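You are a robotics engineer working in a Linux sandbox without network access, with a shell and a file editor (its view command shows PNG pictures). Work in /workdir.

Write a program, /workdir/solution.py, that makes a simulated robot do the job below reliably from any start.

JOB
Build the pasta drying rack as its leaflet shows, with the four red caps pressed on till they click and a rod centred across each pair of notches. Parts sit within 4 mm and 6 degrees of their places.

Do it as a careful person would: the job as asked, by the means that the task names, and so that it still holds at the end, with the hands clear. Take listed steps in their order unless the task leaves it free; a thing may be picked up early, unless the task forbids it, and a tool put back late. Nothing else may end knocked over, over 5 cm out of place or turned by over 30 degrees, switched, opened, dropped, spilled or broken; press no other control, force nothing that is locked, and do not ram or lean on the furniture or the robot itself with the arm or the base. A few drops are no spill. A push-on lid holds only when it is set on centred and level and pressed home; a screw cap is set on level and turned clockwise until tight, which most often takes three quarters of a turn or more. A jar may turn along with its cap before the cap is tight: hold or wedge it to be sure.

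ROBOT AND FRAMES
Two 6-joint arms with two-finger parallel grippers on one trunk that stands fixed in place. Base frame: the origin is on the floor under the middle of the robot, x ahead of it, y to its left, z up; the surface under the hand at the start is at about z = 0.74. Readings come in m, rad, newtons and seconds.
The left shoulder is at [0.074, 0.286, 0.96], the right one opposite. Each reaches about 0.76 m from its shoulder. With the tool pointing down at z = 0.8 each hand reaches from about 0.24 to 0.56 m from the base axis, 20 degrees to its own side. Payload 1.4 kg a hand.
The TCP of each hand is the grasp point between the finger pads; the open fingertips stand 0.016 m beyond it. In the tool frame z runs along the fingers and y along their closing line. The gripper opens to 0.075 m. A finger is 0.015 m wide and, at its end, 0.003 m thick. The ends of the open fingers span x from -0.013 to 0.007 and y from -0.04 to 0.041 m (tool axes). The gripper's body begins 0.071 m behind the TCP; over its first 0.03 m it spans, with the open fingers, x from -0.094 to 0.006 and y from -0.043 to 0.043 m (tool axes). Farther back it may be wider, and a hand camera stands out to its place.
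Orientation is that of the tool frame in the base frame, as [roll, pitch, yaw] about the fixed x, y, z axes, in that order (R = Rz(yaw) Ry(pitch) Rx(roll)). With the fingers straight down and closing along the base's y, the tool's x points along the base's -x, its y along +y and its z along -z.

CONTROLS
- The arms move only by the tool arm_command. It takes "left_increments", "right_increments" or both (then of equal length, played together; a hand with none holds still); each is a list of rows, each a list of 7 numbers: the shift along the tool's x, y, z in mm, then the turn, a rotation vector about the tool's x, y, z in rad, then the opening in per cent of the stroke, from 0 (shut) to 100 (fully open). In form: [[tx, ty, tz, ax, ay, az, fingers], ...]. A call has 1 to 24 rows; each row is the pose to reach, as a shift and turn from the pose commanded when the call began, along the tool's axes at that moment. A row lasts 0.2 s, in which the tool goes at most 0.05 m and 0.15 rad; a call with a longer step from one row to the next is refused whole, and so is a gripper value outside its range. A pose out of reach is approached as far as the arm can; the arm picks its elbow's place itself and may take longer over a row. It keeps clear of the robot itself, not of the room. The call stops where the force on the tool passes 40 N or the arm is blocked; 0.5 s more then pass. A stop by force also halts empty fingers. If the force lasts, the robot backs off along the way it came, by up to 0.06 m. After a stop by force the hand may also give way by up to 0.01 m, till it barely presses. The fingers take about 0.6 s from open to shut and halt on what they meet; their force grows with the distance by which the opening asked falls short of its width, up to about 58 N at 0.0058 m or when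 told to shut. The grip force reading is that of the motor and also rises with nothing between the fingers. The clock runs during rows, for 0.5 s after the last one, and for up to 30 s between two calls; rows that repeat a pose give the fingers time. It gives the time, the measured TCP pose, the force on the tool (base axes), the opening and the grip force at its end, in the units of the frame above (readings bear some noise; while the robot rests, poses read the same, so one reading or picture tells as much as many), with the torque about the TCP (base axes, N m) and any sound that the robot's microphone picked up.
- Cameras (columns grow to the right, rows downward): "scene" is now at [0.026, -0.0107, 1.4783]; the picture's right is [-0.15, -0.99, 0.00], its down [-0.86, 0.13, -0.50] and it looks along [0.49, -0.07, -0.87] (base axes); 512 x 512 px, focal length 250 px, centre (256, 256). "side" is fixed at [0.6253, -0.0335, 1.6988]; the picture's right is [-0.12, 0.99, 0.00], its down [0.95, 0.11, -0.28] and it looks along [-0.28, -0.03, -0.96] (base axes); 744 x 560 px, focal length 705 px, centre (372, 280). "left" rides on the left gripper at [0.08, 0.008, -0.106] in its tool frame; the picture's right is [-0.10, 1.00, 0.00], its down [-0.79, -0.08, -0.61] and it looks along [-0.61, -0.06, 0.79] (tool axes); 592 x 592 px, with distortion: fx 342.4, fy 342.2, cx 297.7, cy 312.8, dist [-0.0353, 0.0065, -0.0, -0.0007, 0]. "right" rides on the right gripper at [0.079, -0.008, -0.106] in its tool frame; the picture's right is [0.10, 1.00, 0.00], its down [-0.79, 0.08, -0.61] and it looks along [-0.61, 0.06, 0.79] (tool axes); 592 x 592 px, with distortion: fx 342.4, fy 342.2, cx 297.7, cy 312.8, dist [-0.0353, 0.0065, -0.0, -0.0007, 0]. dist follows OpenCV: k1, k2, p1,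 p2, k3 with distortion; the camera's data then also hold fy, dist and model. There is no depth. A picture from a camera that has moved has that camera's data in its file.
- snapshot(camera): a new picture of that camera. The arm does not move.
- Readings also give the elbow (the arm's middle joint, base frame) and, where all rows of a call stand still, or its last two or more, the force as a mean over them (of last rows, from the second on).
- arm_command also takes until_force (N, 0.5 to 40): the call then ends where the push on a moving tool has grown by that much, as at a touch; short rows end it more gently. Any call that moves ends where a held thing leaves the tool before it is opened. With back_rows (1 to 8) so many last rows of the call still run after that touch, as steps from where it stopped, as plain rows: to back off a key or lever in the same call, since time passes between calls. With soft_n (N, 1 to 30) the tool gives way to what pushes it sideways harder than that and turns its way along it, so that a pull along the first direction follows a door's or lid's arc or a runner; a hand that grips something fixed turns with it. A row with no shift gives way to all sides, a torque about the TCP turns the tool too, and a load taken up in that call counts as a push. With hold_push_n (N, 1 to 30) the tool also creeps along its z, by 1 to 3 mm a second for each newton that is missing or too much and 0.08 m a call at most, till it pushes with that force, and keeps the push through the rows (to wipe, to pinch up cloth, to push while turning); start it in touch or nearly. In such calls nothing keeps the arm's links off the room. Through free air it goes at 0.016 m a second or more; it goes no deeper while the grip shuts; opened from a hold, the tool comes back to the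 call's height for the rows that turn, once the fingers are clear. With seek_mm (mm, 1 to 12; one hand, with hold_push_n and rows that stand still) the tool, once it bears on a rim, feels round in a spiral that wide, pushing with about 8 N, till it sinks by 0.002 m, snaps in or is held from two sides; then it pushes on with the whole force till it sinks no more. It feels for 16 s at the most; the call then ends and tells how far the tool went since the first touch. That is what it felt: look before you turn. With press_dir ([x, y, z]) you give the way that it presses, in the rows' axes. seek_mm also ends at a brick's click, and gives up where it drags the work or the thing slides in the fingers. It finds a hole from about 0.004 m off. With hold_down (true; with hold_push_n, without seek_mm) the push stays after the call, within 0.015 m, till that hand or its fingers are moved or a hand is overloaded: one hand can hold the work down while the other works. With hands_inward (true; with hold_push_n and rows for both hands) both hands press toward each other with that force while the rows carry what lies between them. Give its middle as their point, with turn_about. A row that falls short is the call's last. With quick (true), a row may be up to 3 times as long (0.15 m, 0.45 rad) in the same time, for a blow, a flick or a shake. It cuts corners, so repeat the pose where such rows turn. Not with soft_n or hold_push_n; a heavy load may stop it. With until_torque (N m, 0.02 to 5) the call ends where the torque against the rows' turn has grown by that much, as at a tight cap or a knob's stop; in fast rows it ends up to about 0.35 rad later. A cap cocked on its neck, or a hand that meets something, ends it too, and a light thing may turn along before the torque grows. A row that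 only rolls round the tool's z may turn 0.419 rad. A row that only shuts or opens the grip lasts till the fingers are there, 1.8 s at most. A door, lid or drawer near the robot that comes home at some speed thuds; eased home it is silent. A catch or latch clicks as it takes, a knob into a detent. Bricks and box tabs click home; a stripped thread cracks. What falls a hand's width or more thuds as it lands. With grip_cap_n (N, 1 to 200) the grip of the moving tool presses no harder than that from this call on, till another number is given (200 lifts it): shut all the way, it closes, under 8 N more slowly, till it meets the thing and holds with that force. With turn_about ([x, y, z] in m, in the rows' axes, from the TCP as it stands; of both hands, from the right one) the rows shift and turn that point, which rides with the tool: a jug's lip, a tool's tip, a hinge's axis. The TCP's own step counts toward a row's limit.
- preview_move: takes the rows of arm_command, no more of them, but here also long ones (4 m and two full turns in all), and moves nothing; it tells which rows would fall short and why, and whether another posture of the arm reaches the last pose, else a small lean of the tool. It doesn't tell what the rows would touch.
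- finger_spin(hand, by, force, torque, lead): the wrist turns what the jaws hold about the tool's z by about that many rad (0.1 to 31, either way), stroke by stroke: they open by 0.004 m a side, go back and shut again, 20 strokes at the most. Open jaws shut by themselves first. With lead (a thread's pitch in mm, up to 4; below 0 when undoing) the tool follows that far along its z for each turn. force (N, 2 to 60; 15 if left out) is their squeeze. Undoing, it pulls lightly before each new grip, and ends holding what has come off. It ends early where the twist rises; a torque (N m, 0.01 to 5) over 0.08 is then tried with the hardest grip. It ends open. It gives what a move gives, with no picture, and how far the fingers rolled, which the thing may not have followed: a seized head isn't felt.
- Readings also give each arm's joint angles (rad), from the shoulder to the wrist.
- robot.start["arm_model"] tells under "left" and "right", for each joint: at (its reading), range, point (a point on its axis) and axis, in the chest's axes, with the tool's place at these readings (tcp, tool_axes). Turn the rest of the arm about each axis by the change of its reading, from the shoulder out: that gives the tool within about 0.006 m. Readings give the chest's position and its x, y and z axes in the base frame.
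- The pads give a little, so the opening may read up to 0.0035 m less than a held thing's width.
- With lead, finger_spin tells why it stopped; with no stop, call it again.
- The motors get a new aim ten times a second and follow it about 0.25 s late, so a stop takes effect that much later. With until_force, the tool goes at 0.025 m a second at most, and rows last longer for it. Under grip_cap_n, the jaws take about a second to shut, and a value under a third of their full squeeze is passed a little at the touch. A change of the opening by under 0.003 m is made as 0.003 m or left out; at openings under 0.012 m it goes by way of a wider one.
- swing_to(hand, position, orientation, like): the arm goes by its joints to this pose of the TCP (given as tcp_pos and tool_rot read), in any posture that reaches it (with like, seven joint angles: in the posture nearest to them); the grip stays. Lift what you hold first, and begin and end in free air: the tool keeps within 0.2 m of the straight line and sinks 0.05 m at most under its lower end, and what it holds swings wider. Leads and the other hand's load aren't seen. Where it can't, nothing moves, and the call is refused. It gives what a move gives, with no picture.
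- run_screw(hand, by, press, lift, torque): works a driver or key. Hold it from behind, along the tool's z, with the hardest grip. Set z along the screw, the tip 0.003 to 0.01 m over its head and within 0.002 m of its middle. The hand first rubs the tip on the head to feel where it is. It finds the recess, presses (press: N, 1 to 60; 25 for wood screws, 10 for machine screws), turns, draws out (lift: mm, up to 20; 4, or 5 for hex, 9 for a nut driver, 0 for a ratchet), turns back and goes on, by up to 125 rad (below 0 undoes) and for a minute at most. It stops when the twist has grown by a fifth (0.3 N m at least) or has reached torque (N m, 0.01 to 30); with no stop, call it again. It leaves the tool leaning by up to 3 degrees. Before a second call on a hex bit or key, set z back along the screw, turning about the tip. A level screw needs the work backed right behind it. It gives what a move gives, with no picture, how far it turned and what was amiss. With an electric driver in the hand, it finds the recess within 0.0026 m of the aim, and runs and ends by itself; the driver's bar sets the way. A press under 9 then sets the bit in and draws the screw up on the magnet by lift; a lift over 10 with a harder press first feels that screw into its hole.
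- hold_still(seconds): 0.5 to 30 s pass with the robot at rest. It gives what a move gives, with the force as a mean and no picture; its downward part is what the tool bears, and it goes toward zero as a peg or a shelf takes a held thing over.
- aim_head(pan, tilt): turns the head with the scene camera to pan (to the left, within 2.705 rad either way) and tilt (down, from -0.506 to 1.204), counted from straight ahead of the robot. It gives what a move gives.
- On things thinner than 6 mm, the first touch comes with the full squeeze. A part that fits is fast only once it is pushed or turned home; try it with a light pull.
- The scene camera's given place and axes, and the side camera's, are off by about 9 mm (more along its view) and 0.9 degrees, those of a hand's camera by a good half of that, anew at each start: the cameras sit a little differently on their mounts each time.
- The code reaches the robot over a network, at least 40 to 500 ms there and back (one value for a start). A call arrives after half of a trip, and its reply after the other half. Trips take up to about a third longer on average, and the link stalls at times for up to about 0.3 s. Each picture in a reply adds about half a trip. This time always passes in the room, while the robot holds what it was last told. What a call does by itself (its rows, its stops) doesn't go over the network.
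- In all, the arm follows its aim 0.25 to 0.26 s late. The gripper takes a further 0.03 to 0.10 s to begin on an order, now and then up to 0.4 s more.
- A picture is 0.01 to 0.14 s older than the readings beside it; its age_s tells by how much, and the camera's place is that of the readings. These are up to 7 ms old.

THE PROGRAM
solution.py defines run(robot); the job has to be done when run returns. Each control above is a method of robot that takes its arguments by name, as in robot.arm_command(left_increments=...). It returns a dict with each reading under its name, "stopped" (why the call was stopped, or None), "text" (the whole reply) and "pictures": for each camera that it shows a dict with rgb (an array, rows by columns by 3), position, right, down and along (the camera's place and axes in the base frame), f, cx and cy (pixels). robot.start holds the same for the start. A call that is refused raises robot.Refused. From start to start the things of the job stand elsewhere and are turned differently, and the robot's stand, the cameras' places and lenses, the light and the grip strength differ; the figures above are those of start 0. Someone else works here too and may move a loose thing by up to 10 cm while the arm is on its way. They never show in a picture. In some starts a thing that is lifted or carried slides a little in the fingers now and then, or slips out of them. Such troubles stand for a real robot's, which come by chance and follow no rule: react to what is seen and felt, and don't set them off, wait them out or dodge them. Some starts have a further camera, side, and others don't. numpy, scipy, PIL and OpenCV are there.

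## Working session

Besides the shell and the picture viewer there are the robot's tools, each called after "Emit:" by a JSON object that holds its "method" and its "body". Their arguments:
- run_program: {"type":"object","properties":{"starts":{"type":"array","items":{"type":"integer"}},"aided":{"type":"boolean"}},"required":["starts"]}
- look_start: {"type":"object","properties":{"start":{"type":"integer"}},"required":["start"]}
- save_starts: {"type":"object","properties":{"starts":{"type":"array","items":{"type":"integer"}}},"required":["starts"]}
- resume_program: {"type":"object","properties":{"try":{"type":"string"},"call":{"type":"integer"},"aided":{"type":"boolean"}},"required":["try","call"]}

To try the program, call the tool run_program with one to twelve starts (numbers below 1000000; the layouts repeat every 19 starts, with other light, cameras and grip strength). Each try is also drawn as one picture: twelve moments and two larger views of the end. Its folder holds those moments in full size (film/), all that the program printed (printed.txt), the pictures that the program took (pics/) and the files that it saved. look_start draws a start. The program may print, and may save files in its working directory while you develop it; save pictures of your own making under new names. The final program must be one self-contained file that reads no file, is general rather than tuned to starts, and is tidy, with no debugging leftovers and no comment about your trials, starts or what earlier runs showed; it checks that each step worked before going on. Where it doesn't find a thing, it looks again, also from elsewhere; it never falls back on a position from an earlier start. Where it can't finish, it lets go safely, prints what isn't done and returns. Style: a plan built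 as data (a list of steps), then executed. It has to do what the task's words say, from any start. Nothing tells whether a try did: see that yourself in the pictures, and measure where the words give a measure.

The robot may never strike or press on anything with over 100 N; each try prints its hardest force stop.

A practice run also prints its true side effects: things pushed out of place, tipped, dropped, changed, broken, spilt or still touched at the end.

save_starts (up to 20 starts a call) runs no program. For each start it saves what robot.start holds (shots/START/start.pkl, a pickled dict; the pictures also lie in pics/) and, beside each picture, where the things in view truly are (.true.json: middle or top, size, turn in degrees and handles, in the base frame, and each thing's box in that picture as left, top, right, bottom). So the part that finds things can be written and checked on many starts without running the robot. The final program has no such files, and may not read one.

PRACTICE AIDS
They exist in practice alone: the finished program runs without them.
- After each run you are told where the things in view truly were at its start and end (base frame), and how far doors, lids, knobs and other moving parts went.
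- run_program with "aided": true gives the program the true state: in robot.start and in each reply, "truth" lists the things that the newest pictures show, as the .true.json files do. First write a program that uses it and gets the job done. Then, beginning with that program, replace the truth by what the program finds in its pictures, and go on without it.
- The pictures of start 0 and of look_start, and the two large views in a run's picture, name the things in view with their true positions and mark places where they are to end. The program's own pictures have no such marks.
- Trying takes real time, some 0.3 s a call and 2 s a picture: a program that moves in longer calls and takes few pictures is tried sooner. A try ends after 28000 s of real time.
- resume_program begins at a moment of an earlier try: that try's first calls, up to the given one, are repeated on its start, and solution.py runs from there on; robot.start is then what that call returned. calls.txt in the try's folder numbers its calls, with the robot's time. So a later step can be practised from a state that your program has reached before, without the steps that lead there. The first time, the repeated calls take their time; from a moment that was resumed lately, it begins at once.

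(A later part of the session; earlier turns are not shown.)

```bash
cd /workdir && export OMP_NUM_THREADS=1; OWN=1 V=1 python3 replay.py 040_start99 3 4 2>&1 | grep -E "steer|miss|entered" | sed -n '3,60p' | cut -c1-220
```

```text
[45]   miss [[-1.5, 0.2, -0.0]]
[46]    steer [0.0, 18.5, 18.6, -37.8, 1.0, 0.0] lead [0.4, 12.2, 4.7, -9.1, 7.6, 4.5] got [-2.2, 21.0, 9.9, -30.0, -0.3, -0.7]
[47]    steer [1.2, 4.7, 20.0, -27.1, 0.0, 0.0] lead [3.2, 9.7, 13.5, -16.9, 8.9, 5.2] got [2.4, 8.9, 19.8, -27.4, 0.6, 2.0]
[57]   miss [[-3.8, -1.5, 9.3], [-3.4, -1.3, 9.3]]
[58]    steer [0.0, 12.3, 0.0, -16.7, 3.2, 0.0] lead [1.9, 13.4, -0.2, -15.0, 6.4, -6.6] got [-0.2, 14.4, 3.1, -26.8, 3.7, -3.2]
[59]   miss [[1.6, 2.2, 3.5], [1.5, 2.3, 3.5]]
[60]    steer [0.0, -10.8, 32.1, -20.6, 4.7, 4.1] lead [2.1, -8.9, 9.2, -9.7, 5.9, 4.5] got [0.7, -4.0, 30.4, -15.4, 2.7, 1.7]
[61]   miss [[-2.8, -1.8, -4.5], [-2.5, -1.3, -4.5]]
[62]    steer [0.0, -9.0, -28.3, 24.8, 2.4, 2.3] lead [1.4, -15.8, -10.6, 9.5, 8.0, 6.9] got [-0.4, -1.8, -26.6, 31.5, 0.7, 1.6]
[63]   miss [[-3.4, -2.1, 2.8], [-3.0, -1.6, 2.8]]
[64]    steer [0.0, -7.0, 29.7, -37.9, 1.0, 0.0] lead [1.8, -23.0, 8.8, -10.9, 9.7, 7.6] got [1.5, -10.5, 28.4, -33.3, 4.6, 1.5]
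[65]   miss [[-0.5, -1.0, 1.3], [-0.6, -0.8, 1.3]]
[66]    steer [0.0, 0.0, 6.1, -9.0, 0.0, 3.4] lead [0.3, -19.5, 10.1, -15.6, 6.1, 6.1] got [-1.0, 0.1, 4.4, -4.0, -0.5, -1.2]
[67]   miss [[-0.5, -1.1, 0.3], [-0.6, -0.8, 0.3]]
[68]    steer [0.0, 0.0, 2.0, -4.9, 0.0, 3.6] lead [1.3, -19.6, 11.8, -20.5, 6.7, 10.7] got [-0.6, -1.2, 0.5, -3.7, -1.5, 3.7]
[69]   miss [[0.2, -0.1, 1.0], [0.1, 0.0, 1.0]]
[70]    steer [0.6, 8.2, 48.3, -55.1, 0.0, 0.0] lead [2.3, 7.1, 13.3, -21.7, 8.2, 10.5] got [0.7, 1.6, 34.7, -39.8, 2.2, 1.8]
[71]   entered [[1.5, 1.3, 18.8], [1.2, 1.3, 18.8]]
[73]   miss [[-3.0, -2.2, 6.0], [-2.4, -1.6, 6.0]]
[74]    steer [-1.7, -15.6, 55.3, -59.3, -3.5, 0.0] lead [-3.3, -13.8, 8.8, -16.5, -9.9, -4.6] got [-3.5, -6.4, 50.5, -58.5, -11.1, -0.1]
[75]   miss [[-1.0, 0.8, -2.5], [-0.8, 0.7, -2.5]]
[76]    steer [0.0, -8.6, -25.0, 29.2, 4.7, 0.0] lead [-1.5, -23.0, -10.5, 9.0, 5.6, -4.4] got [-0.5, -9.0, -22.9, 34.3, 3.0, -3.2]
[77]   miss [[-2.3, -1.3, 6.8], [-2.0, -1.2, 6.8]]
[78]    steer [0.0, -0.0, 23.2, -31.2, 2.7, 4.6] lead [-1.1, -22.6, 9.9, -15.4, 7.4, 6.6] got [3.1, -3.5, 26.5, -34.5, 4.6, 7.7]
[79]   miss [[-0.3, 0.9, 2.6], [-0.4, 0.8, 2.6]]
[80]    steer [0.0, 0.0, 9.4, -9.1, 1.6, -3.4] lead [-4.2, -19.1, 7.3, -12.7, 5.4, -5.7] got [-2.9, -2.1, 14.0, -11.3, -3.4, -6.3]
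[81]   miss [[-0.5, -0.0, 0.0], [-0.6, -0.2, 0.0]]
[82]    steer [0.0, 12.0, 38.2, -48.5, 0.4, 0.0] lead [-1.3, 6.8, 4.6, -10.5, 10.5, -2.7] got [1.6, 1.9, 24.7, -35.5, 5.7, 0.4]
[83]   entered [[3.1, 1.1, 20.6], [2.6, 0.9, 20.6]]
[85]   miss [[-1.4, -2.4, 11.8], [-1.3, -2.2, 11.8]]
[86]    steer [0.0, 11.7, -0.0, -12.6, -2.9, 2.8] lead [-2.0, 6.8, -13.3, -10.5, -4.0, 4.8] got [1.1, 3.4, -4.8, -8.8, -0.8, 1.8]
[87]   miss [[2.5, 0.5, 13.1], [2.2, 0.4, 13.1]]
[88]    steer [0.0, 1.4, 14.3, -9.1, -3.4, 0.9] lead [-3.0, 15.1, 4.6, -14.3, -6.1, 5.7] got [-1.8, 1.7, 25.2, -21.2, -6.9, 0.1]
[89]   miss [[0.4, 0.5, 5.8], [0.4, 0.3, 5.8]]
[90]    steer [0.0, 9.6, 0.0, -3.2, 0.0, 0.0] lead [-1.2, 14.8, -6.3, -8.4, -2.7, 6.6] got [-0.0, 12.3, 0.8, -1.2, 0.5, -0.1]
[91]   miss [[-1.2, -1.1, -1.3], [-0.8, -1.0, -1.3]]
[92]    steer [0.0, 0.0, 0.0, -4.5, -0.0, 1.1] lead [-1.2, 12.1, -7.1, -10.3, -3.2, 6.7] got [-0.8, 5.2, -6.5, 1.6, -0.3, -0.4]
[93]   miss [[-0.5, -0.6, -1.9], [-0.0, -0.5, -1.9]]
[94]    steer [0.0, -7.7, 69.7, -72.3, -1.0, 1.0] lead [-0.4, -16.2, 1.9, -16.5, -2.9, 8.2] got [0.9, -14.1, 48.0, -62.1, 0.3, 3.7]
[95]   entered [[2.9, 2.2, 21.1], [2.4, 1.7, 21.1]]
[97]   miss [[-0.9, -1.7, 10.4], [-0.6, -1.6, 10.4]]
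[98]    steer [2.5, 0.0, 22.3, -27.4, 0.0, -3.9] lead [2.5, 9.4, 1.9, -8.4, 5.4, -3.8] got [1.8, 3.5, 21.8, -30.4, -0.1, -1.5]
[99]   miss [[0.8, -0.5, 3.7], [0.9, -0.5, 3.7]]
[100]    steer [2.0, -0.0, 14.9, -14.5, 0.0, -2.0] lead [3.2, 5.9, 2.4, -6.0, 5.6, -6.2] got [2.4, 0.2, 12.6, -10.1, 0.1, -4.8]
[101]   miss [[0.2, -1.6, 0.1], [0.3, -1.4, 0.1]]
[102]    steer [2.4, 0.0, 2.0, -4.4, 0.0, 0.0] lead [2.8, 5.7, 4.7, -10.4, 5.5, -3.4] got [2.1, -0.4, 0.7, -1.6, 0.4, 0.6]
[103]   miss [[-0.3, -0.7, 0.0], [-0.2, -0.5, 0.0]]
[104]    steer [0.0, -0.0, 61.9, -67.4, 0.0, 4.3] lead [3.1, 6.1, 6.0, -13.1, 5.1, 4.8] got [-0.7, -10.1, 49.7, -64.5, -0.6, 2.1]
[105]   entered [[5.8, 3.9, 21.1], [5.3, 3.6, 21.1]]
[107]   miss [[-2.4, -0.6, 10.0], [-2.1, -0.4, 10.0]]
[108]    steer [0.0, -2.6, 28.1, -33.9, 2.9, 0.0] lead [1.1, -22.0, 2.1, -7.1, 5.1, 3.4] got [-0.8, -4.9, 19.3, -24.7, -0.2, -0.4]
[109]   miss [[-0.5, 0.2, 7.8], [-0.5, 0.2, 7.8]]
[110]    steer [0.0, -0.0, 19.9, -21.4, 1.4, 0.0] lead [1.9, -19.8, 10.9, -16.2, 8.2, 3.9] got [0.3, -0.6, 20.7, -18.6, 0.1, 0.2]
[111]   miss [[-1.3, -0.4, 2.5], [-1.3, -0.3, 2.5]]
[112]    steer [0.0, 0.0, 10.9, -14.9, 1.5, 0.0] lead [1.6, -19.2, 10.1, -19.0, 9.6, 3.7] got [1.0, -1.5, 15.6, -17.7, 2.4, 0.5]
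[113]   miss [[-0.2, 0.1, -0.0], [-0.4, 0.1, -0.0]]
[114]    steer [0.0, 14.0, 34.0, -44.3, 0.0, 0.0] lead [0.6, 9.1, 5.4, -16.2, 8.6, 3.2] got [-1.7, 1.4, 28.2, -43.2, 1.4, -0.8]
[115]   entered [[2.7, 4.6, 20.7], [2.0, 4.2, 20.7]]
```

```bash
cd /workdir && python3 build.py; rm -rf /tmp/src_041; cp -r src /tmp/src_041
```

```text
2415 lines
```

Emit:
{"method": "run_program", "body": {"starts": [96,102,104,107,108,109,110,111,112,113,115,124], "aided": true}}

```text
start 96: the program ran to its end; ended at 1056 s after 694 calls; force stops 0; side effects: none; picture: runs/041_start96/film.png
truly, at the start (base frame, m): rack base middle [0.503, -0.074, 0.754], turned -93.0 degrees; rack post middle [0.398, -0.263, 0.848], turned -98.0 degrees; rack post middle [0.449, -0.27, 0.848], turned -98.0 degrees; rack post middle [0.501, -0.277, 0.848], turned -98.0 degrees; rack post middle [0.552, -0.285, 0.848], turned -98.0 degrees; notched rail middle [0.364, -0.095, 0.751], turned -87.0 degrees; notched rail middle [0.3, -0.078, 0.751], turned -93.0 degrees; drying rod middle [0.339, 0.228, 0.758], turned -84.0 degrees; drying rod middle [0.342, 0.201, 0.758], turned -84.0 degrees; drying rod middle [0.345, 0.175, 0.758], turned -84.0 degrees; drying rod middle [0.347, 0.148, 0.758], turned -84.0 degrees; drying rod middle [0.35, 0.121, 0.758], turned -84.0 degrees; drying rod middle [0.353, 0.094, 0.758], turned -84.0 degrees; post cap middle [0.655, -0.306, 0.75], turned 180.0 degrees; post cap middle [0.277, -0.255, 0.75], turned -63.0 degrees; post cap middle [0.308, -0.31, 0.75], turned -79.0 degrees
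truly, at the end (base frame, m): rack base middle [0.503, -0.074, 0.754], turned -93.0 degrees; rack post middle [0.56, 0.033, 0.849], turned -70.0 degrees; rack post middle [0.549, -0.186, 0.849], turned -92.0 degrees; rack post middle [0.456, 0.039, 0.85], turned -72.0 degrees; rack post middle [0.446, -0.181, 0.849], turned -81.0 degrees; notched rail middle [0.555, -0.077, 0.929], turned -93.0 degrees; notched rail middle [0.451, -0.071, 0.929], turned -93.0 degrees; drying rod middle [0.507, 0.008, 0.935], turned -93.0 degrees; drying rod middle [0.505, -0.024, 0.935], turned -93.0 degrees; drying rod middle [0.504, -0.057, 0.935], turned -93.0 degrees; drying rod middle [0.503, -0.091, 0.935], turned -93.0 degrees; drying rod middle [0.5, -0.123, 0.935], turned -93.0 degrees; drying rod middle [0.499, -0.156, 0.935], turned -93.0 degrees; post cap middle [0.446, -0.181, 0.951], turned -164.0 degrees; post cap middle [0.56, 0.033, 0.951], turned -24.0 degrees; post cap middle [0.456, 0.038, 0.951], turned 24.0 degrees

start 102: the program ran to its end; ended at 1043 s after 654 calls; force stops 0; side effects: none; picture: runs/041_start102/film.png
truly, at the start (base frame, m): rack base middle [0.406, -0.087, 0.754], turned -89.0 degrees; rack post middle [0.275, -0.28, 0.848], turned -84.0 degrees; rack post middle [0.327, -0.274, 0.848], turned -84.0 degrees; rack post middle [0.379, -0.269, 0.848], turned -84.0 degrees; rack post middle [0.431, -0.263, 0.848], turned -84.0 degrees; notched rail middle [0.293, -0.054, 0.751], turned -88.0 degrees; notched rail middle [0.23, 0.005, 0.751], turned -92.0 degrees; drying rod middle [0.414, 0.219, 0.758], turned -85.0 degrees; drying rod middle [0.416, 0.192, 0.758], turned -85.0 degrees; drying rod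 middle [0.419, 0.165, 0.758], turned -85.0 degrees; drying rod middle [0.421, 0.139, 0.758], turned -85.0 degrees; drying rod middle [0.424, 0.112, 0.758], turned -85.0 degrees; drying rod middle [0.427, 0.085, 0.758], turned -85.0 degrees; post cap middle [0.534, -0.227, 0.75], turned 89.0 degrees; post cap middle [0.633, -0.308, 0.75], turned -131.0 degrees; post cap middle [0.489, -0.29, 0.75], turned -19.0 degrees
truly, at the end (base frame, m): rack base middle [0.406, -0.087, 0.754], turned -89.0 degrees; rack post middle [0.456, 0.025, 0.849], turned -63.0 degrees; rack post middle [0.461, -0.195, 0.849], turned -73.0 degrees; rack post middle [0.352, 0.022, 0.849], turned -42.0 degrees; rack post middle [0.357, -0.198, 0.849], turned -83.0 degrees; notched rail middle [0.458, -0.086, 0.929], turned -89.0 degrees; notched rail middle [0.355, -0.088, 0.929], turned -89.0 degrees; drying rod middle [0.406, -0.038, 0.935], turned -89.0 degrees; drying rod middle [0.405, -0.071, 0.935], turned -89.0 degrees; drying rod middle [0.406, -0.104, 0.935], turned -89.0 degrees; drying rod middle [0.409, -0.137, 0.935], turned -89.0 degrees; drying rod middle [0.409, -0.169, 0.935], turned -89.0 degrees; drying rod middle [0.405, -0.005, 0.935], turned -89.0 degrees; post cap middle [0.352, 0.022, 0.951], turned 59.0 degrees; post cap middle [0.357, -0.198, 0.951], turned -120.0 degrees; post cap middle [0.461, -0.195, 0.951], turned 1.0 degrees

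start 104: the program ran to its end; ended at 1058 s after 685 calls; force stops 0; side effects: none; picture: runs/041_start104/film.png
truly, at the start (base frame, m): rack base middle [0.455, -0.028, 0.754], turned -91.0 degrees; rack post middle [0.4, -0.2, 0.848], turned -91.0 degrees; rack post middle [0.452, -0.201, 0.848], turned -91.0 degrees; rack post middle [0.504, -0.202, 0.848], turned -91.0 degrees; rack post middle [0.556, -0.203, 0.848], turned -91.0 degrees; notched rail middle [0.346, -0.032, 0.751], turned -95.0 degrees; notched rail middle [0.277, -0.026, 0.751], turned -87.0 degrees; drying rod middle [0.526, 0.276, 0.758], turned -102.0 degrees; drying rod middle [0.521, 0.25, 0.758], turned -102.0 degrees; drying rod middle [0.515, 0.224, 0.758], turned -102.0 degrees; drying rod middle [0.51, 0.197, 0.758], turned -102.0 degrees; drying rod middle [0.504, 0.171, 0.758], turned -102.0 degrees; drying rod middle [0.498, 0.144, 0.758], turned -102.0 degrees; post cap middle [0.381, -0.26, 0.75], turned 171.0 degrees; post cap middle [0.597, -0.269, 0.75], turned -101.0 degrees; post cap middle [0.458, -0.273, 0.75], turned 148.0 degrees
truly, at the end (base frame, m): rack base middle [0.455, -0.028, 0.754], turned -91.0 degrees; rack post middle [0.509, 0.081, 0.849], turned -71.0 degrees; rack post middle [0.505, -0.139, 0.849], turned -112.0 degrees; rack post middle [0.405, 0.082, 0.849], turned -54.0 degrees; rack post middle [0.401, -0.137, 0.849], turned -73.0 degrees; notched rail middle [0.508, -0.029, 0.929], turned -91.0 degrees; notched rail middle [0.403, -0.028, 0.929], turned -91.0 degrees; drying rod middle [0.457, 0.021, 0.935], turned -91.0 degrees; drying rod middle [0.455, -0.012, 0.935], turned -91.0 degrees; drying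 rod middle [0.455, -0.111, 0.935], turned -91.0 degrees; drying rod middle [0.456, -0.078, 0.935], turned -91.0 degrees; drying rod middle [0.455, -0.044, 0.935], turned -91.0 degrees; drying rod middle [0.456, 0.054, 0.935], turned -91.0 degrees; post cap middle [0.505, -0.139, 0.951], turned -179.0 degrees; post cap middle [0.405, 0.082, 0.951], turned -62.0 degrees; post cap middle [0.509, 0.081, 0.951], turned 178.0 degrees

start 107: the program ran to its end; ended at 1199 s after 813 calls; force stops 0; side effects: none; picture: runs/041_start107/film.png
truly, at the start (base frame, m): rack base middle [0.432, -0.034, 0.754], turned -89.0 degrees; rack post middle [0.37, -0.227, 0.848], turned -85.0 degrees; rack post middle [0.422, -0.223, 0.848], turned -85.0 degrees; rack post middle [0.474, -0.219, 0.848], turned -85.0 degrees; rack post middle [0.526, -0.215, 0.848], turned -85.0 degrees; notched rail middle [0.318, -0.025, 0.751], turned -85.0 degrees; notched rail middle [0.221, -0.008, 0.751], turned -80.0 degrees; drying rod middle [0.345, 0.291, 0.758], turned -94.0 degrees; drying rod middle [0.343, 0.264, 0.758], turned -94.0 degrees; drying rod middle [0.341, 0.237, 0.758], turned -94.0 degrees; drying rod middle [0.339, 0.21, 0.758], turned -94.0 degrees; drying rod middle [0.337, 0.183, 0.758], turned -94.0 degrees; drying rod middle [0.335, 0.156, 0.758], turned -94.0 degrees; post cap middle [0.205, -0.207, 0.75], turned 5.0 degrees; post cap middle [0.545, -0.051, 0.75], turned -143.0 degrees; post cap middle [0.305, -0.288, 0.75], turned 130.0 degrees
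truly, at the end (base frame, m): rack base middle [0.432, -0.034, 0.754], turned -89.0 degrees; rack post middle [0.482, 0.077, 0.849], turned -55.0 degrees; rack post middle [0.486, -0.143, 0.849], turned -85.0 degrees; rack post middle [0.378, 0.075, 0.849], turned -45.0 degrees; rack post middle [0.382, -0.145, 0.849], turned -65.0 degrees; notched rail middle [0.484, -0.034, 0.929], turned -89.0 degrees; notched rail middle [0.38, -0.035, 0.929], turned -89.0 degrees; drying rod middle [0.432, 0.015, 0.935], turned -89.0 degrees; drying rod middle [0.432, -0.019, 0.935], turned -89.0 degrees; drying rod middle [0.433, -0.117, 0.935], turned -89.0 degrees; drying rod middle [0.433, -0.084, 0.935], turned -89.0 degrees; drying rod middle [0.432, -0.05, 0.935], turned -89.0 degrees; drying rod middle [0.431, 0.048, 0.935], turned -89.0 degrees; post cap middle [0.382, -0.145, 0.951], turned -133.0 degrees; post cap middle [0.482, 0.077, 0.951], turned -21.0 degrees; post cap middle [0.486, -0.143, 0.951], turned 100.0 degrees

start 108: the program ran to its end; ended at 1249 s after 766 calls; force stops 0; side effects: none; picture: runs/041_start108/film.png
truly, at the start (base frame, m): rack base middle [0.491, -0.08, 0.754], turned -93.0 degrees; rack post middle [0.381, -0.273, 0.848], turned -88.0 degrees; rack post middle [0.433, -0.271, 0.848], turned -88.0 degrees; rack post middle [0.485, -0.269, 0.848], turned -88.0 degrees; rack post middle [0.537, -0.267, 0.848], turned -88.0 degrees; notched rail middle [0.369, -0.048, 0.751], turned -84.0 degrees; notched rail middle [0.256, -0.11, 0.751], turned -76.0 degrees; drying rod middle [0.473, 0.241, 0.758], turned -88.0 degrees; drying rod middle [0.474, 0.214, 0.758], turned -88.0 degrees; drying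 rod middle [0.475, 0.187, 0.758], turned -88.0 degrees; drying rod middle [0.476, 0.16, 0.758], turned -88.0 degrees; drying rod middle [0.477, 0.133, 0.758], turned -88.0 degrees; drying rod middle [0.478, 0.106, 0.758], turned -88.0 degrees; post cap middle [0.675, -0.317, 0.75], turned 54.0 degrees; post cap middle [0.532, -0.333, 0.75], turned -170.0 degrees; post cap middle [0.438, -0.35, 0.75], turned 11.0 degrees
truly, at the end (base frame, m): rack base middle [0.491, -0.08, 0.754], turned -93.0 degrees; rack post middle [0.549, 0.027, 0.849], turned -62.0 degrees; rack post middle [0.537, -0.193, 0.849], turned -92.0 degrees; rack post middle [0.446, 0.033, 0.849], turned -52.0 degrees; rack post middle [0.433, -0.186, 0.849], turned -82.0 degrees; notched rail middle [0.544, -0.082, 0.929], turned -93.0 degrees; notched rail middle [0.439, -0.077, 0.929], turned -93.0 degrees; drying rod middle [0.497, 0.003, 0.935], turned -93.0 degrees; drying rod middle [0.493, -0.031, 0.935], turned -93.0 degrees; drying rod middle [0.492, -0.063, 0.935], turned -93.0 degrees; drying rod middle [0.491, -0.096, 0.935], turned -93.0 degrees; drying rod middle [0.488, -0.128, 0.935], turned -93.0 degrees; drying rod middle [0.487, -0.163, 0.935], turned -93.0 degrees; post cap middle [0.433, -0.186, 0.951], turned 80.0 degrees; post cap middle [0.549, 0.028, 0.951], turned -146.0 degrees; post cap middle [0.537, -0.193, 0.951], turned 35.0 degrees
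fit the far rail: the rail is not where it was

start 109: the program ran to its end; ended at 1107 s after 674 calls; force stops 0; side effects: none; picture: runs/041_start109/film.png
truly, at the start (base frame, m): rack base middle [0.457, -0.018, 0.754], turned -89.0 degrees; rack post middle [0.381, -0.202, 0.848], turned -92.0 degrees; rack post middle [0.433, -0.203, 0.848], turned -92.0 degrees; rack post middle [0.485, -0.204, 0.848], turned -92.0 degrees; rack post middle [0.537, -0.206, 0.848], turned -92.0 degrees; notched rail middle [0.355, -0.03, 0.751], turned -90.0 degrees; notched rail middle [0.252, -0.053, 0.751], turned -88.0 degrees; drying rod middle [0.46, 0.278, 0.758], turned -90.0 degrees; drying rod middle [0.46, 0.251, 0.758], turned -90.0 degrees; drying rod middle [0.46, 0.224, 0.758], turned -90.0 degrees; drying rod middle [0.46, 0.197, 0.758], turned -90.0 degrees; drying rod middle [0.46, 0.17, 0.758], turned -90.0 degrees; drying rod middle [0.46, 0.143, 0.758], turned -90.0 degrees; post cap middle [0.504, -0.298, 0.75], turned -55.0 degrees; post cap middle [0.552, -0.263, 0.75], turned -63.0 degrees; post cap middle [0.281, -0.256, 0.75], turned -38.0 degrees
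truly, at the end (base frame, m): rack base middle [0.457, -0.018, 0.754], turned -89.0 degrees; rack post middle [0.508, 0.093, 0.849], turned -68.0 degrees; rack post middle [0.51, -0.127, 0.849], turned -81.0 degrees; rack post middle [0.404, 0.092, 0.85], turned -53.0 degrees; rack post middle [0.406, -0.128, 0.849], turned -73.0 degrees; notched rail middle [0.509, -0.018, 0.929], turned -89.0 degrees; notched rail middle [0.405, -0.018, 0.929], turned -89.0 degrees; drying rod middle [0.458, -0.034, 0.935], turned -89.0 degrees; drying rod middle [0.457, -0.002, 0.935], turned -90.0 degrees; drying rod middle [0.457, -0.068, 0.935], turned -90.0 degrees; drying rod middle [0.459, -0.101, 0.935], turned -90.0 degrees; drying rod middle [0.458, 0.032, 0.935], turned -90.0 degrees; drying rod middle [0.456, 0.064, 0.935], turned -90.0 degrees; post cap middle [0.51, -0.127, 0.951], turned -25.0 degrees; post cap middle [0.404, 0.092, 0.951], turned -44.0 degrees; post cap middle [0.508, 0.093, 0.951], turned 11.0 degrees
fit the near rail: the rail is not where it was

start 110: the program ran to its end; ended at 1162 s after 717 calls; force stops 0; side effects: none; picture: runs/041_start110/film.png
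truly, at the start (base frame, m): rack base middle [0.475, -0.08, 0.754], turned -90.0 degrees; rack post middle [0.416, -0.258, 0.848], turned -91.0 degrees; rack post middle [0.468, -0.259, 0.848], turned -91.0 degrees; rack post middle [0.52, -0.261, 0.848], turned -91.0 degrees; rack post middle [0.572, -0.262, 0.848], turned -91.0 degrees; notched rail middle [0.381, -0.055, 0.751], turned -90.0 degrees; notched rail middle [0.327, -0.029, 0.751], turned -89.0 degrees; drying rod middle [0.456, 0.237, 0.758], turned -85.0 degrees; drying rod middle [0.459, 0.21, 0.758], turned -85.0 degrees; drying rod middle [0.461, 0.183, 0.758], turned -85.0 degrees; drying rod middle [0.463, 0.157, 0.758], turned -85.0 degrees; drying rod middle [0.466, 0.13, 0.758], turned -85.0 degrees; drying rod middle [0.468, 0.103, 0.758], turned -85.0 degrees; post cap middle [0.59, -0.106, 0.75], turned 160.0 degrees; post cap middle [0.553, -0.333, 0.75], turned 87.0 degrees; post cap middle [0.304, -0.31, 0.75], turned -21.0 degrees
truly, at the end (base frame, m): rack base middle [0.475, -0.08, 0.754], turned -90.0 degrees; rack post middle [0.527, 0.03, 0.849], turned -69.0 degrees; rack post middle [0.527, -0.19, 0.849], turned -99.0 degrees; rack post middle [0.423, 0.03, 0.849], turned -59.0 degrees; rack post middle [0.423, -0.19, 0.849], turned -79.0 degrees; notched rail middle [0.528, -0.08, 0.929], turned -90.0 degrees; notched rail middle [0.423, -0.08, 0.929], turned -90.0 degrees; drying rod middle [0.474, 0.003, 0.935], turned -90.0 degrees; drying rod middle [0.474, -0.031, 0.935], turned -90.0 degrees; drying rod middle [0.474, -0.064, 0.935], turned -90.0 degrees; drying rod middle [0.474, -0.13, 0.935], turned -90.0 degrees; drying rod middle [0.475, -0.162, 0.935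], turned -90.0 degrees; drying rod middle [0.474, -0.096, 0.935], turned -90.0 degrees; post cap middle [0.527, -0.19, 0.951], turned 151.0 degrees; post cap middle [0.527, 0.03, 0.951], turned 101.0 degrees; post cap middle [0.423, 0.03, 0.951], turned -31.0 degrees

start 111: the program ran to its end; ended at 1249 s after 737 calls; force stops 0; side effects: none; picture: runs/041_start111/film.png
truly, at the start (base frame, m): rack base middle [0.473, -0.136, 0.754], turned -89.0 degrees; rack post middle [0.386, -0.354, 0.848], turned -91.0 degrees; rack post middle [0.438, -0.355, 0.848], turned -91.0 degrees; rack post middle [0.49, -0.356, 0.848], turned -91.0 degrees; rack post middle [0.542, -0.357, 0.848], turned -91.0 degrees; notched rail middle [0.36, -0.115, 0.751], turned -95.0 degrees; notched rail middle [0.273, -0.131, 0.751], turned -101.0 degrees; drying rod middle [0.369, 0.186, 0.758], turned -79.0 degrees; drying rod middle [0.374, 0.16, 0.758], turned -79.0 degrees; drying rod middle [0.38, 0.133, 0.758], turned -79.0 degrees; drying rod middle [0.385, 0.107, 0.758], turned -79.0 degrees; drying rod middle [0.39, 0.08, 0.758], turned -79.0 degrees; drying rod middle [0.395, 0.054, 0.758], turned -79.0 degrees; post cap middle [0.302, -0.39, 0.75], turned 176.0 degrees; post cap middle [0.61, -0.207, 0.75], turned 100.0 degrees; post cap middle [0.366, -0.271, 0.75], turned 163.0 degrees
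truly, at the end (base frame, m): rack base middle [0.473, -0.136, 0.754], turned -89.0 degrees; rack post middle [0.524, -0.026, 0.849], turned -49.0 degrees; rack post middle [0.526, -0.246, 0.849], turned -69.0 degrees; rack post middle [0.42, -0.027, 0.849], turned -50.0 degrees; rack post middle [0.422, -0.247, 0.85], turned -67.0 degrees; notched rail middle [0.526, -0.136, 0.929], turned -89.0 degrees; notched rail middle [0.422, -0.137, 0.929], turned -89.0 degrees; drying rod middle [0.472, -0.055, 0.935], turned -89.0 degrees; drying rod middle [0.473, -0.088, 0.935], turned -89.0 degrees; drying rod middle [0.474, -0.121, 0.935], turned -89.0 degrees; drying rod middle [0.474, -0.153, 0.935], turned -90.0 degrees; drying rod middle [0.474, -0.186, 0.935], turned -89.0 degrees; drying rod middle [0.474, -0.219, 0.935], turned -90.0 degrees; post cap middle [0.524, -0.026, 0.951], turned 157.0 degrees; post cap middle [0.526, -0.246, 0.951], turned -27.0 degrees; post cap middle [0.422, -0.247, 0.951], turned 14.0 degrees

start 112: the program ran to its end; ended at 1017 s after 669 calls; force stops 0; side effects: none; picture: runs/041_start112/film.png
truly, at the start (base frame, m): rack base middle [0.489, -0.068, 0.754], turned -88.0 degrees; rack post middle [0.371, -0.262, 0.848], turned -90.0 degrees; rack post middle [0.423, -0.261, 0.848], turned -90.0 degrees; rack post middle [0.475, -0.261, 0.848], turned -90.0 degrees; rack post middle [0.527, -0.261, 0.848], turned -90.0 degrees; notched rail middle [0.355, -0.051, 0.751], turned -85.0 degrees; notched rail middle [0.285, -0.024, 0.751], turned -86.0 degrees; drying rod middle [0.445, 0.242, 0.758], turned -91.0 degrees; drying rod middle [0.444, 0.215, 0.758], turned -91.0 degrees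; drying rod middle [0.444, 0.188, 0.758], turned -91.0 degrees; drying rod middle [0.443, 0.161, 0.758], turned -91.0 degrees; drying rod middle [0.442, 0.134, 0.758], turned -91.0 degrees; drying rod middle [0.442, 0.107, 0.758], turned -91.0 degrees; post cap middle [0.389, -0.346, 0.75], turned 66.0 degrees; post cap middle [0.626, -0.215, 0.75], turned -39.0 degrees; post cap middle [0.664, -0.297, 0.75], turned 6.0 degrees
truly, at the end (base frame, m): rack base middle [0.489, -0.068, 0.754], turned -88.0 degrees; rack post middle [0.537, 0.044, 0.849], turned -74.0 degrees; rack post middle [0.545, -0.176, 0.849], turned -78.0 degrees; rack post middle [0.433, 0.04, 0.849], turned -53.0 degrees; rack post middle [0.442, -0.18, 0.849], turned -76.0 degrees; notched rail middle [0.541, -0.066, 0.929], turned -88.0 degrees; notched rail middle [0.438, -0.07, 0.929], turned -88.0 degrees; drying rod middle [0.486, 0.015, 0.935], turned -88.0 degrees; drying rod middle [0.488, -0.019, 0.935], turned -88.0 degrees; drying rod middle [0.489, -0.051, 0.935], turned -88.0 degrees; drying rod middle [0.49, -0.085, 0.935], turned -88.0 degrees; drying rod middle [0.49, -0.118, 0.935], turned -88.0 degrees; drying rod middle [0.491, -0.15, 0.935], turned -88.0 degrees; post cap middle [0.545, -0.176, 0.951], turned 89.0 degrees; post cap middle [0.433, 0.04, 0.951], turned -34.0 degrees; post cap middle [0.442, -0.18, 0.951], turned 18.0 degrees

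start 113: the program ran to its end; ended at 1147 s after 726 calls; force stops 0; side effects: none; picture: runs/041_start113/film.png
truly, at the start (base frame, m): rack base middle [0.506, -0.077, 0.754], turned -90.0 degrees; rack post middle [0.367, -0.255, 0.848], turned -93.0 degrees; rack post middle [0.419, -0.257, 0.848], turned -93.0 degrees; rack post middle [0.471, -0.26, 0.848], turned -93.0 degrees; rack post middle [0.523, -0.262, 0.848], turned -93.0 degrees; notched rail middle [0.367, -0.081, 0.751], turned -87.0 degrees; notched rail middle [0.279, -0.084, 0.751], turned -86.0 degrees; drying rod middle [0.516, 0.228, 0.758], turned -100.0 degrees; drying rod middle [0.511, 0.201, 0.758], turned -100.0 degrees; drying rod middle [0.507, 0.174, 0.758], turned -100.0 degrees; drying rod middle [0.502, 0.148, 0.758], turned -100.0 degrees; drying rod middle [0.497, 0.121, 0.758], turned -100.0 degrees; drying rod middle [0.493, 0.095, 0.758], turned -100.0 degrees; post cap middle [0.237, -0.313, 0.75], turned 158.0 degrees; post cap middle [0.32, -0.341, 0.75], turned 125.0 degrees; post cap middle [0.602, -0.119, 0.75], turned 89.0 degrees
truly, at the end (base frame, m): rack base middle [0.503, -0.076, 0.754], turned -89.0 degrees; rack post middle [0.553, 0.035, 0.849], turned -80.0 degrees; rack post middle [0.558, -0.185, 0.849], turned -77.0 degrees; rack post middle [0.449, 0.033, 0.85], turned -56.0 degrees; rack post middle [0.454, -0.187, 0.849], turned -77.0 degrees; notched rail middle [0.555, -0.075, 0.929], turned -89.0 degrees; notched rail middle [0.451, -0.077, 0.929], turned -88.0 degrees; drying rod middle [0.502, -0.027, 0.935], turned -89.0 degrees; drying rod middle [0.5, 0.007, 0.935], turned -89.0 degrees; drying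 rod middle [0.503, -0.059, 0.935], turned -89.0 degrees; drying rod middle [0.502, -0.092, 0.935], turned -89.0 degrees; drying rod middle [0.505, -0.159, 0.935], turned -89.0 degrees; drying rod middle [0.504, -0.125, 0.935], turned -89.0 degrees; post cap middle [0.454, -0.187, 0.951], turned 99.0 degrees; post cap middle [0.449, 0.033, 0.951], turned -144.0 degrees; post cap middle [0.558, -0.185, 0.951], turned 111.0 degrees

start 115: the program ran to its end; ended at 1255 s after 760 calls; force stops 0; side effects: none; picture: runs/041_start115/film.png
truly, at the start (base frame, m): rack base middle [0.503, -0.074, 0.754], turned -93.0 degrees; rack post middle [0.398, -0.263, 0.848], turned -98.0 degrees; rack post middle [0.449, -0.27, 0.848], turned -98.0 degrees; rack post middle [0.501, -0.277, 0.848], turned -98.0 degrees; rack post middle [0.552, -0.285, 0.848], turned -98.0 degrees; notched rail middle [0.364, -0.095, 0.751], turned -87.0 degrees; notched rail middle [0.3, -0.078, 0.751], turned -93.0 degrees; drying rod middle [0.339, 0.228, 0.758], turned -84.0 degrees; drying rod middle [0.342, 0.201, 0.758], turned -84.0 degrees; drying rod middle [0.345, 0.175, 0.758], turned -84.0 degrees; drying rod middle [0.347, 0.148, 0.758], turned -84.0 degrees; drying rod middle [0.35, 0.121, 0.758], turned -84.0 degrees; drying rod middle [0.353, 0.094, 0.758], turned -84.0 degrees; post cap middle [0.655, -0.306, 0.75], turned 180.0 degrees; post cap middle [0.277, -0.255, 0.75], turned -63.0 degrees; post cap middle [0.308, -0.31, 0.75], turned -79.0 degrees
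truly, at the end (base frame, m): rack base middle [0.503, -0.074, 0.754], turned -93.0 degrees; rack post middle [0.56, 0.034, 0.849], turned -79.0 degrees; rack post middle [0.55, -0.186, 0.849], turned -89.0 degrees; rack post middle [0.456, 0.038, 0.85], turned -71.0 degrees; rack post middle [0.446, -0.181, 0.849], turned -85.0 degrees; notched rail middle [0.555, -0.077, 0.929], turned -93.0 degrees; notched rail middle [0.451, -0.071, 0.929], turned -93.0 degrees; drying rod middle [0.506, 0.008, 0.935], turned -93.0 degrees; drying rod middle [0.505, -0.025, 0.935], turned -93.0 degrees; drying rod middle [0.504, -0.058, 0.935], turned -93.0 degrees; drying rod middle [0.503, -0.091, 0.935], turned -93.0 degrees; drying rod middle [0.5, -0.123, 0.935], turned -93.0 degrees; drying rod middle [0.497, -0.156, 0.935], turned -93.0 degrees; post cap middle [0.446, -0.181, 0.951], turned -152.0 degrees; post cap middle [0.56, 0.034, 0.951], turned -28.0 degrees; post cap middle [0.456, 0.038, 0.951], turned 26.0 degrees
check the rack: not in place: rod 4

start 124: the program ran to its end; ended at 1236 s after 700 calls; force stops 0; side effects: none; picture: runs/041_start124/film.png
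truly, at the start (base frame, m): rack base middle [0.429, -0.016, 0.754], turned -89.0 degrees; rack post middle [0.377, -0.243, 0.848], turned -80.0 degrees; rack post middle [0.428, -0.234, 0.848], turned -80.0 degrees; rack post middle [0.479, -0.225, 0.848], turned -80.0 degrees; rack post middle [0.531, -0.217, 0.848], turned -80.0 degrees; notched rail middle [0.298, -0.023, 0.751], turned -87.0 degrees; notched rail middle [0.225, -0.023, 0.751], turned -82.0 degrees; drying rod middle [0.409, 0.282, 0.758], turned -94.0 degrees; drying rod middle [0.407, 0.255, 0.758], turned -94.0 degrees; drying rod middle [0.405, 0.228, 0.758], turned -94.0 degrees; drying rod middle [0.402, 0.201, 0.758], turned -94.0 degrees; drying rod middle [0.4, 0.174, 0.758], turned -94.0 degrees; drying rod middle [0.398, 0.147, 0.758], turned -94.0 degrees; post cap middle [0.323, -0.237, 0.75], turned -3.0 degrees; post cap middle [0.555, 0.048, 0.75], turned 77.0 degrees; post cap middle [0.3, -0.279, 0.75], turned 158.0 degrees
truly, at the end (base frame, m): rack base middle [0.429, -0.016, 0.754], turned -89.0 degrees; rack post middle [0.48, 0.094, 0.849], turned -50.0 degrees; rack post middle [0.482, -0.126, 0.849], turned -69.0 degrees; rack post middle [0.376, 0.093, 0.849], turned -39.0 degrees; rack post middle [0.378, -0.127, 0.849], turned -60.0 degrees; notched rail middle [0.481, -0.016, 0.929], turned -90.0 degrees; notched rail middle [0.377, -0.017, 0.929], turned -89.0 degrees; drying rod middle [0.429, 0.001, 0.935], turned -90.0 degrees; drying rod middle [0.428, -0.098, 0.935], turned -90.0 degrees; drying rod middle [0.429, -0.033, 0.935], turned -89.0 degrees; drying rod middle [0.429, -0.066, 0.935], turned -89.0 degrees; drying rod middle [0.428, 0.034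, 0.935], turned -90.0 degrees; drying rod middle [0.427, 0.067, 0.935], turned -90.0 degrees; post cap middle [0.378, -0.127, 0.951], turned -130.0 degrees; post cap middle [0.482, -0.126, 0.951], turned 0.0 degrees; post cap middle [0.376, 0.093, 0.951], turned 129.0 degrees
bring the rails within reach: the rail is not where it was
```

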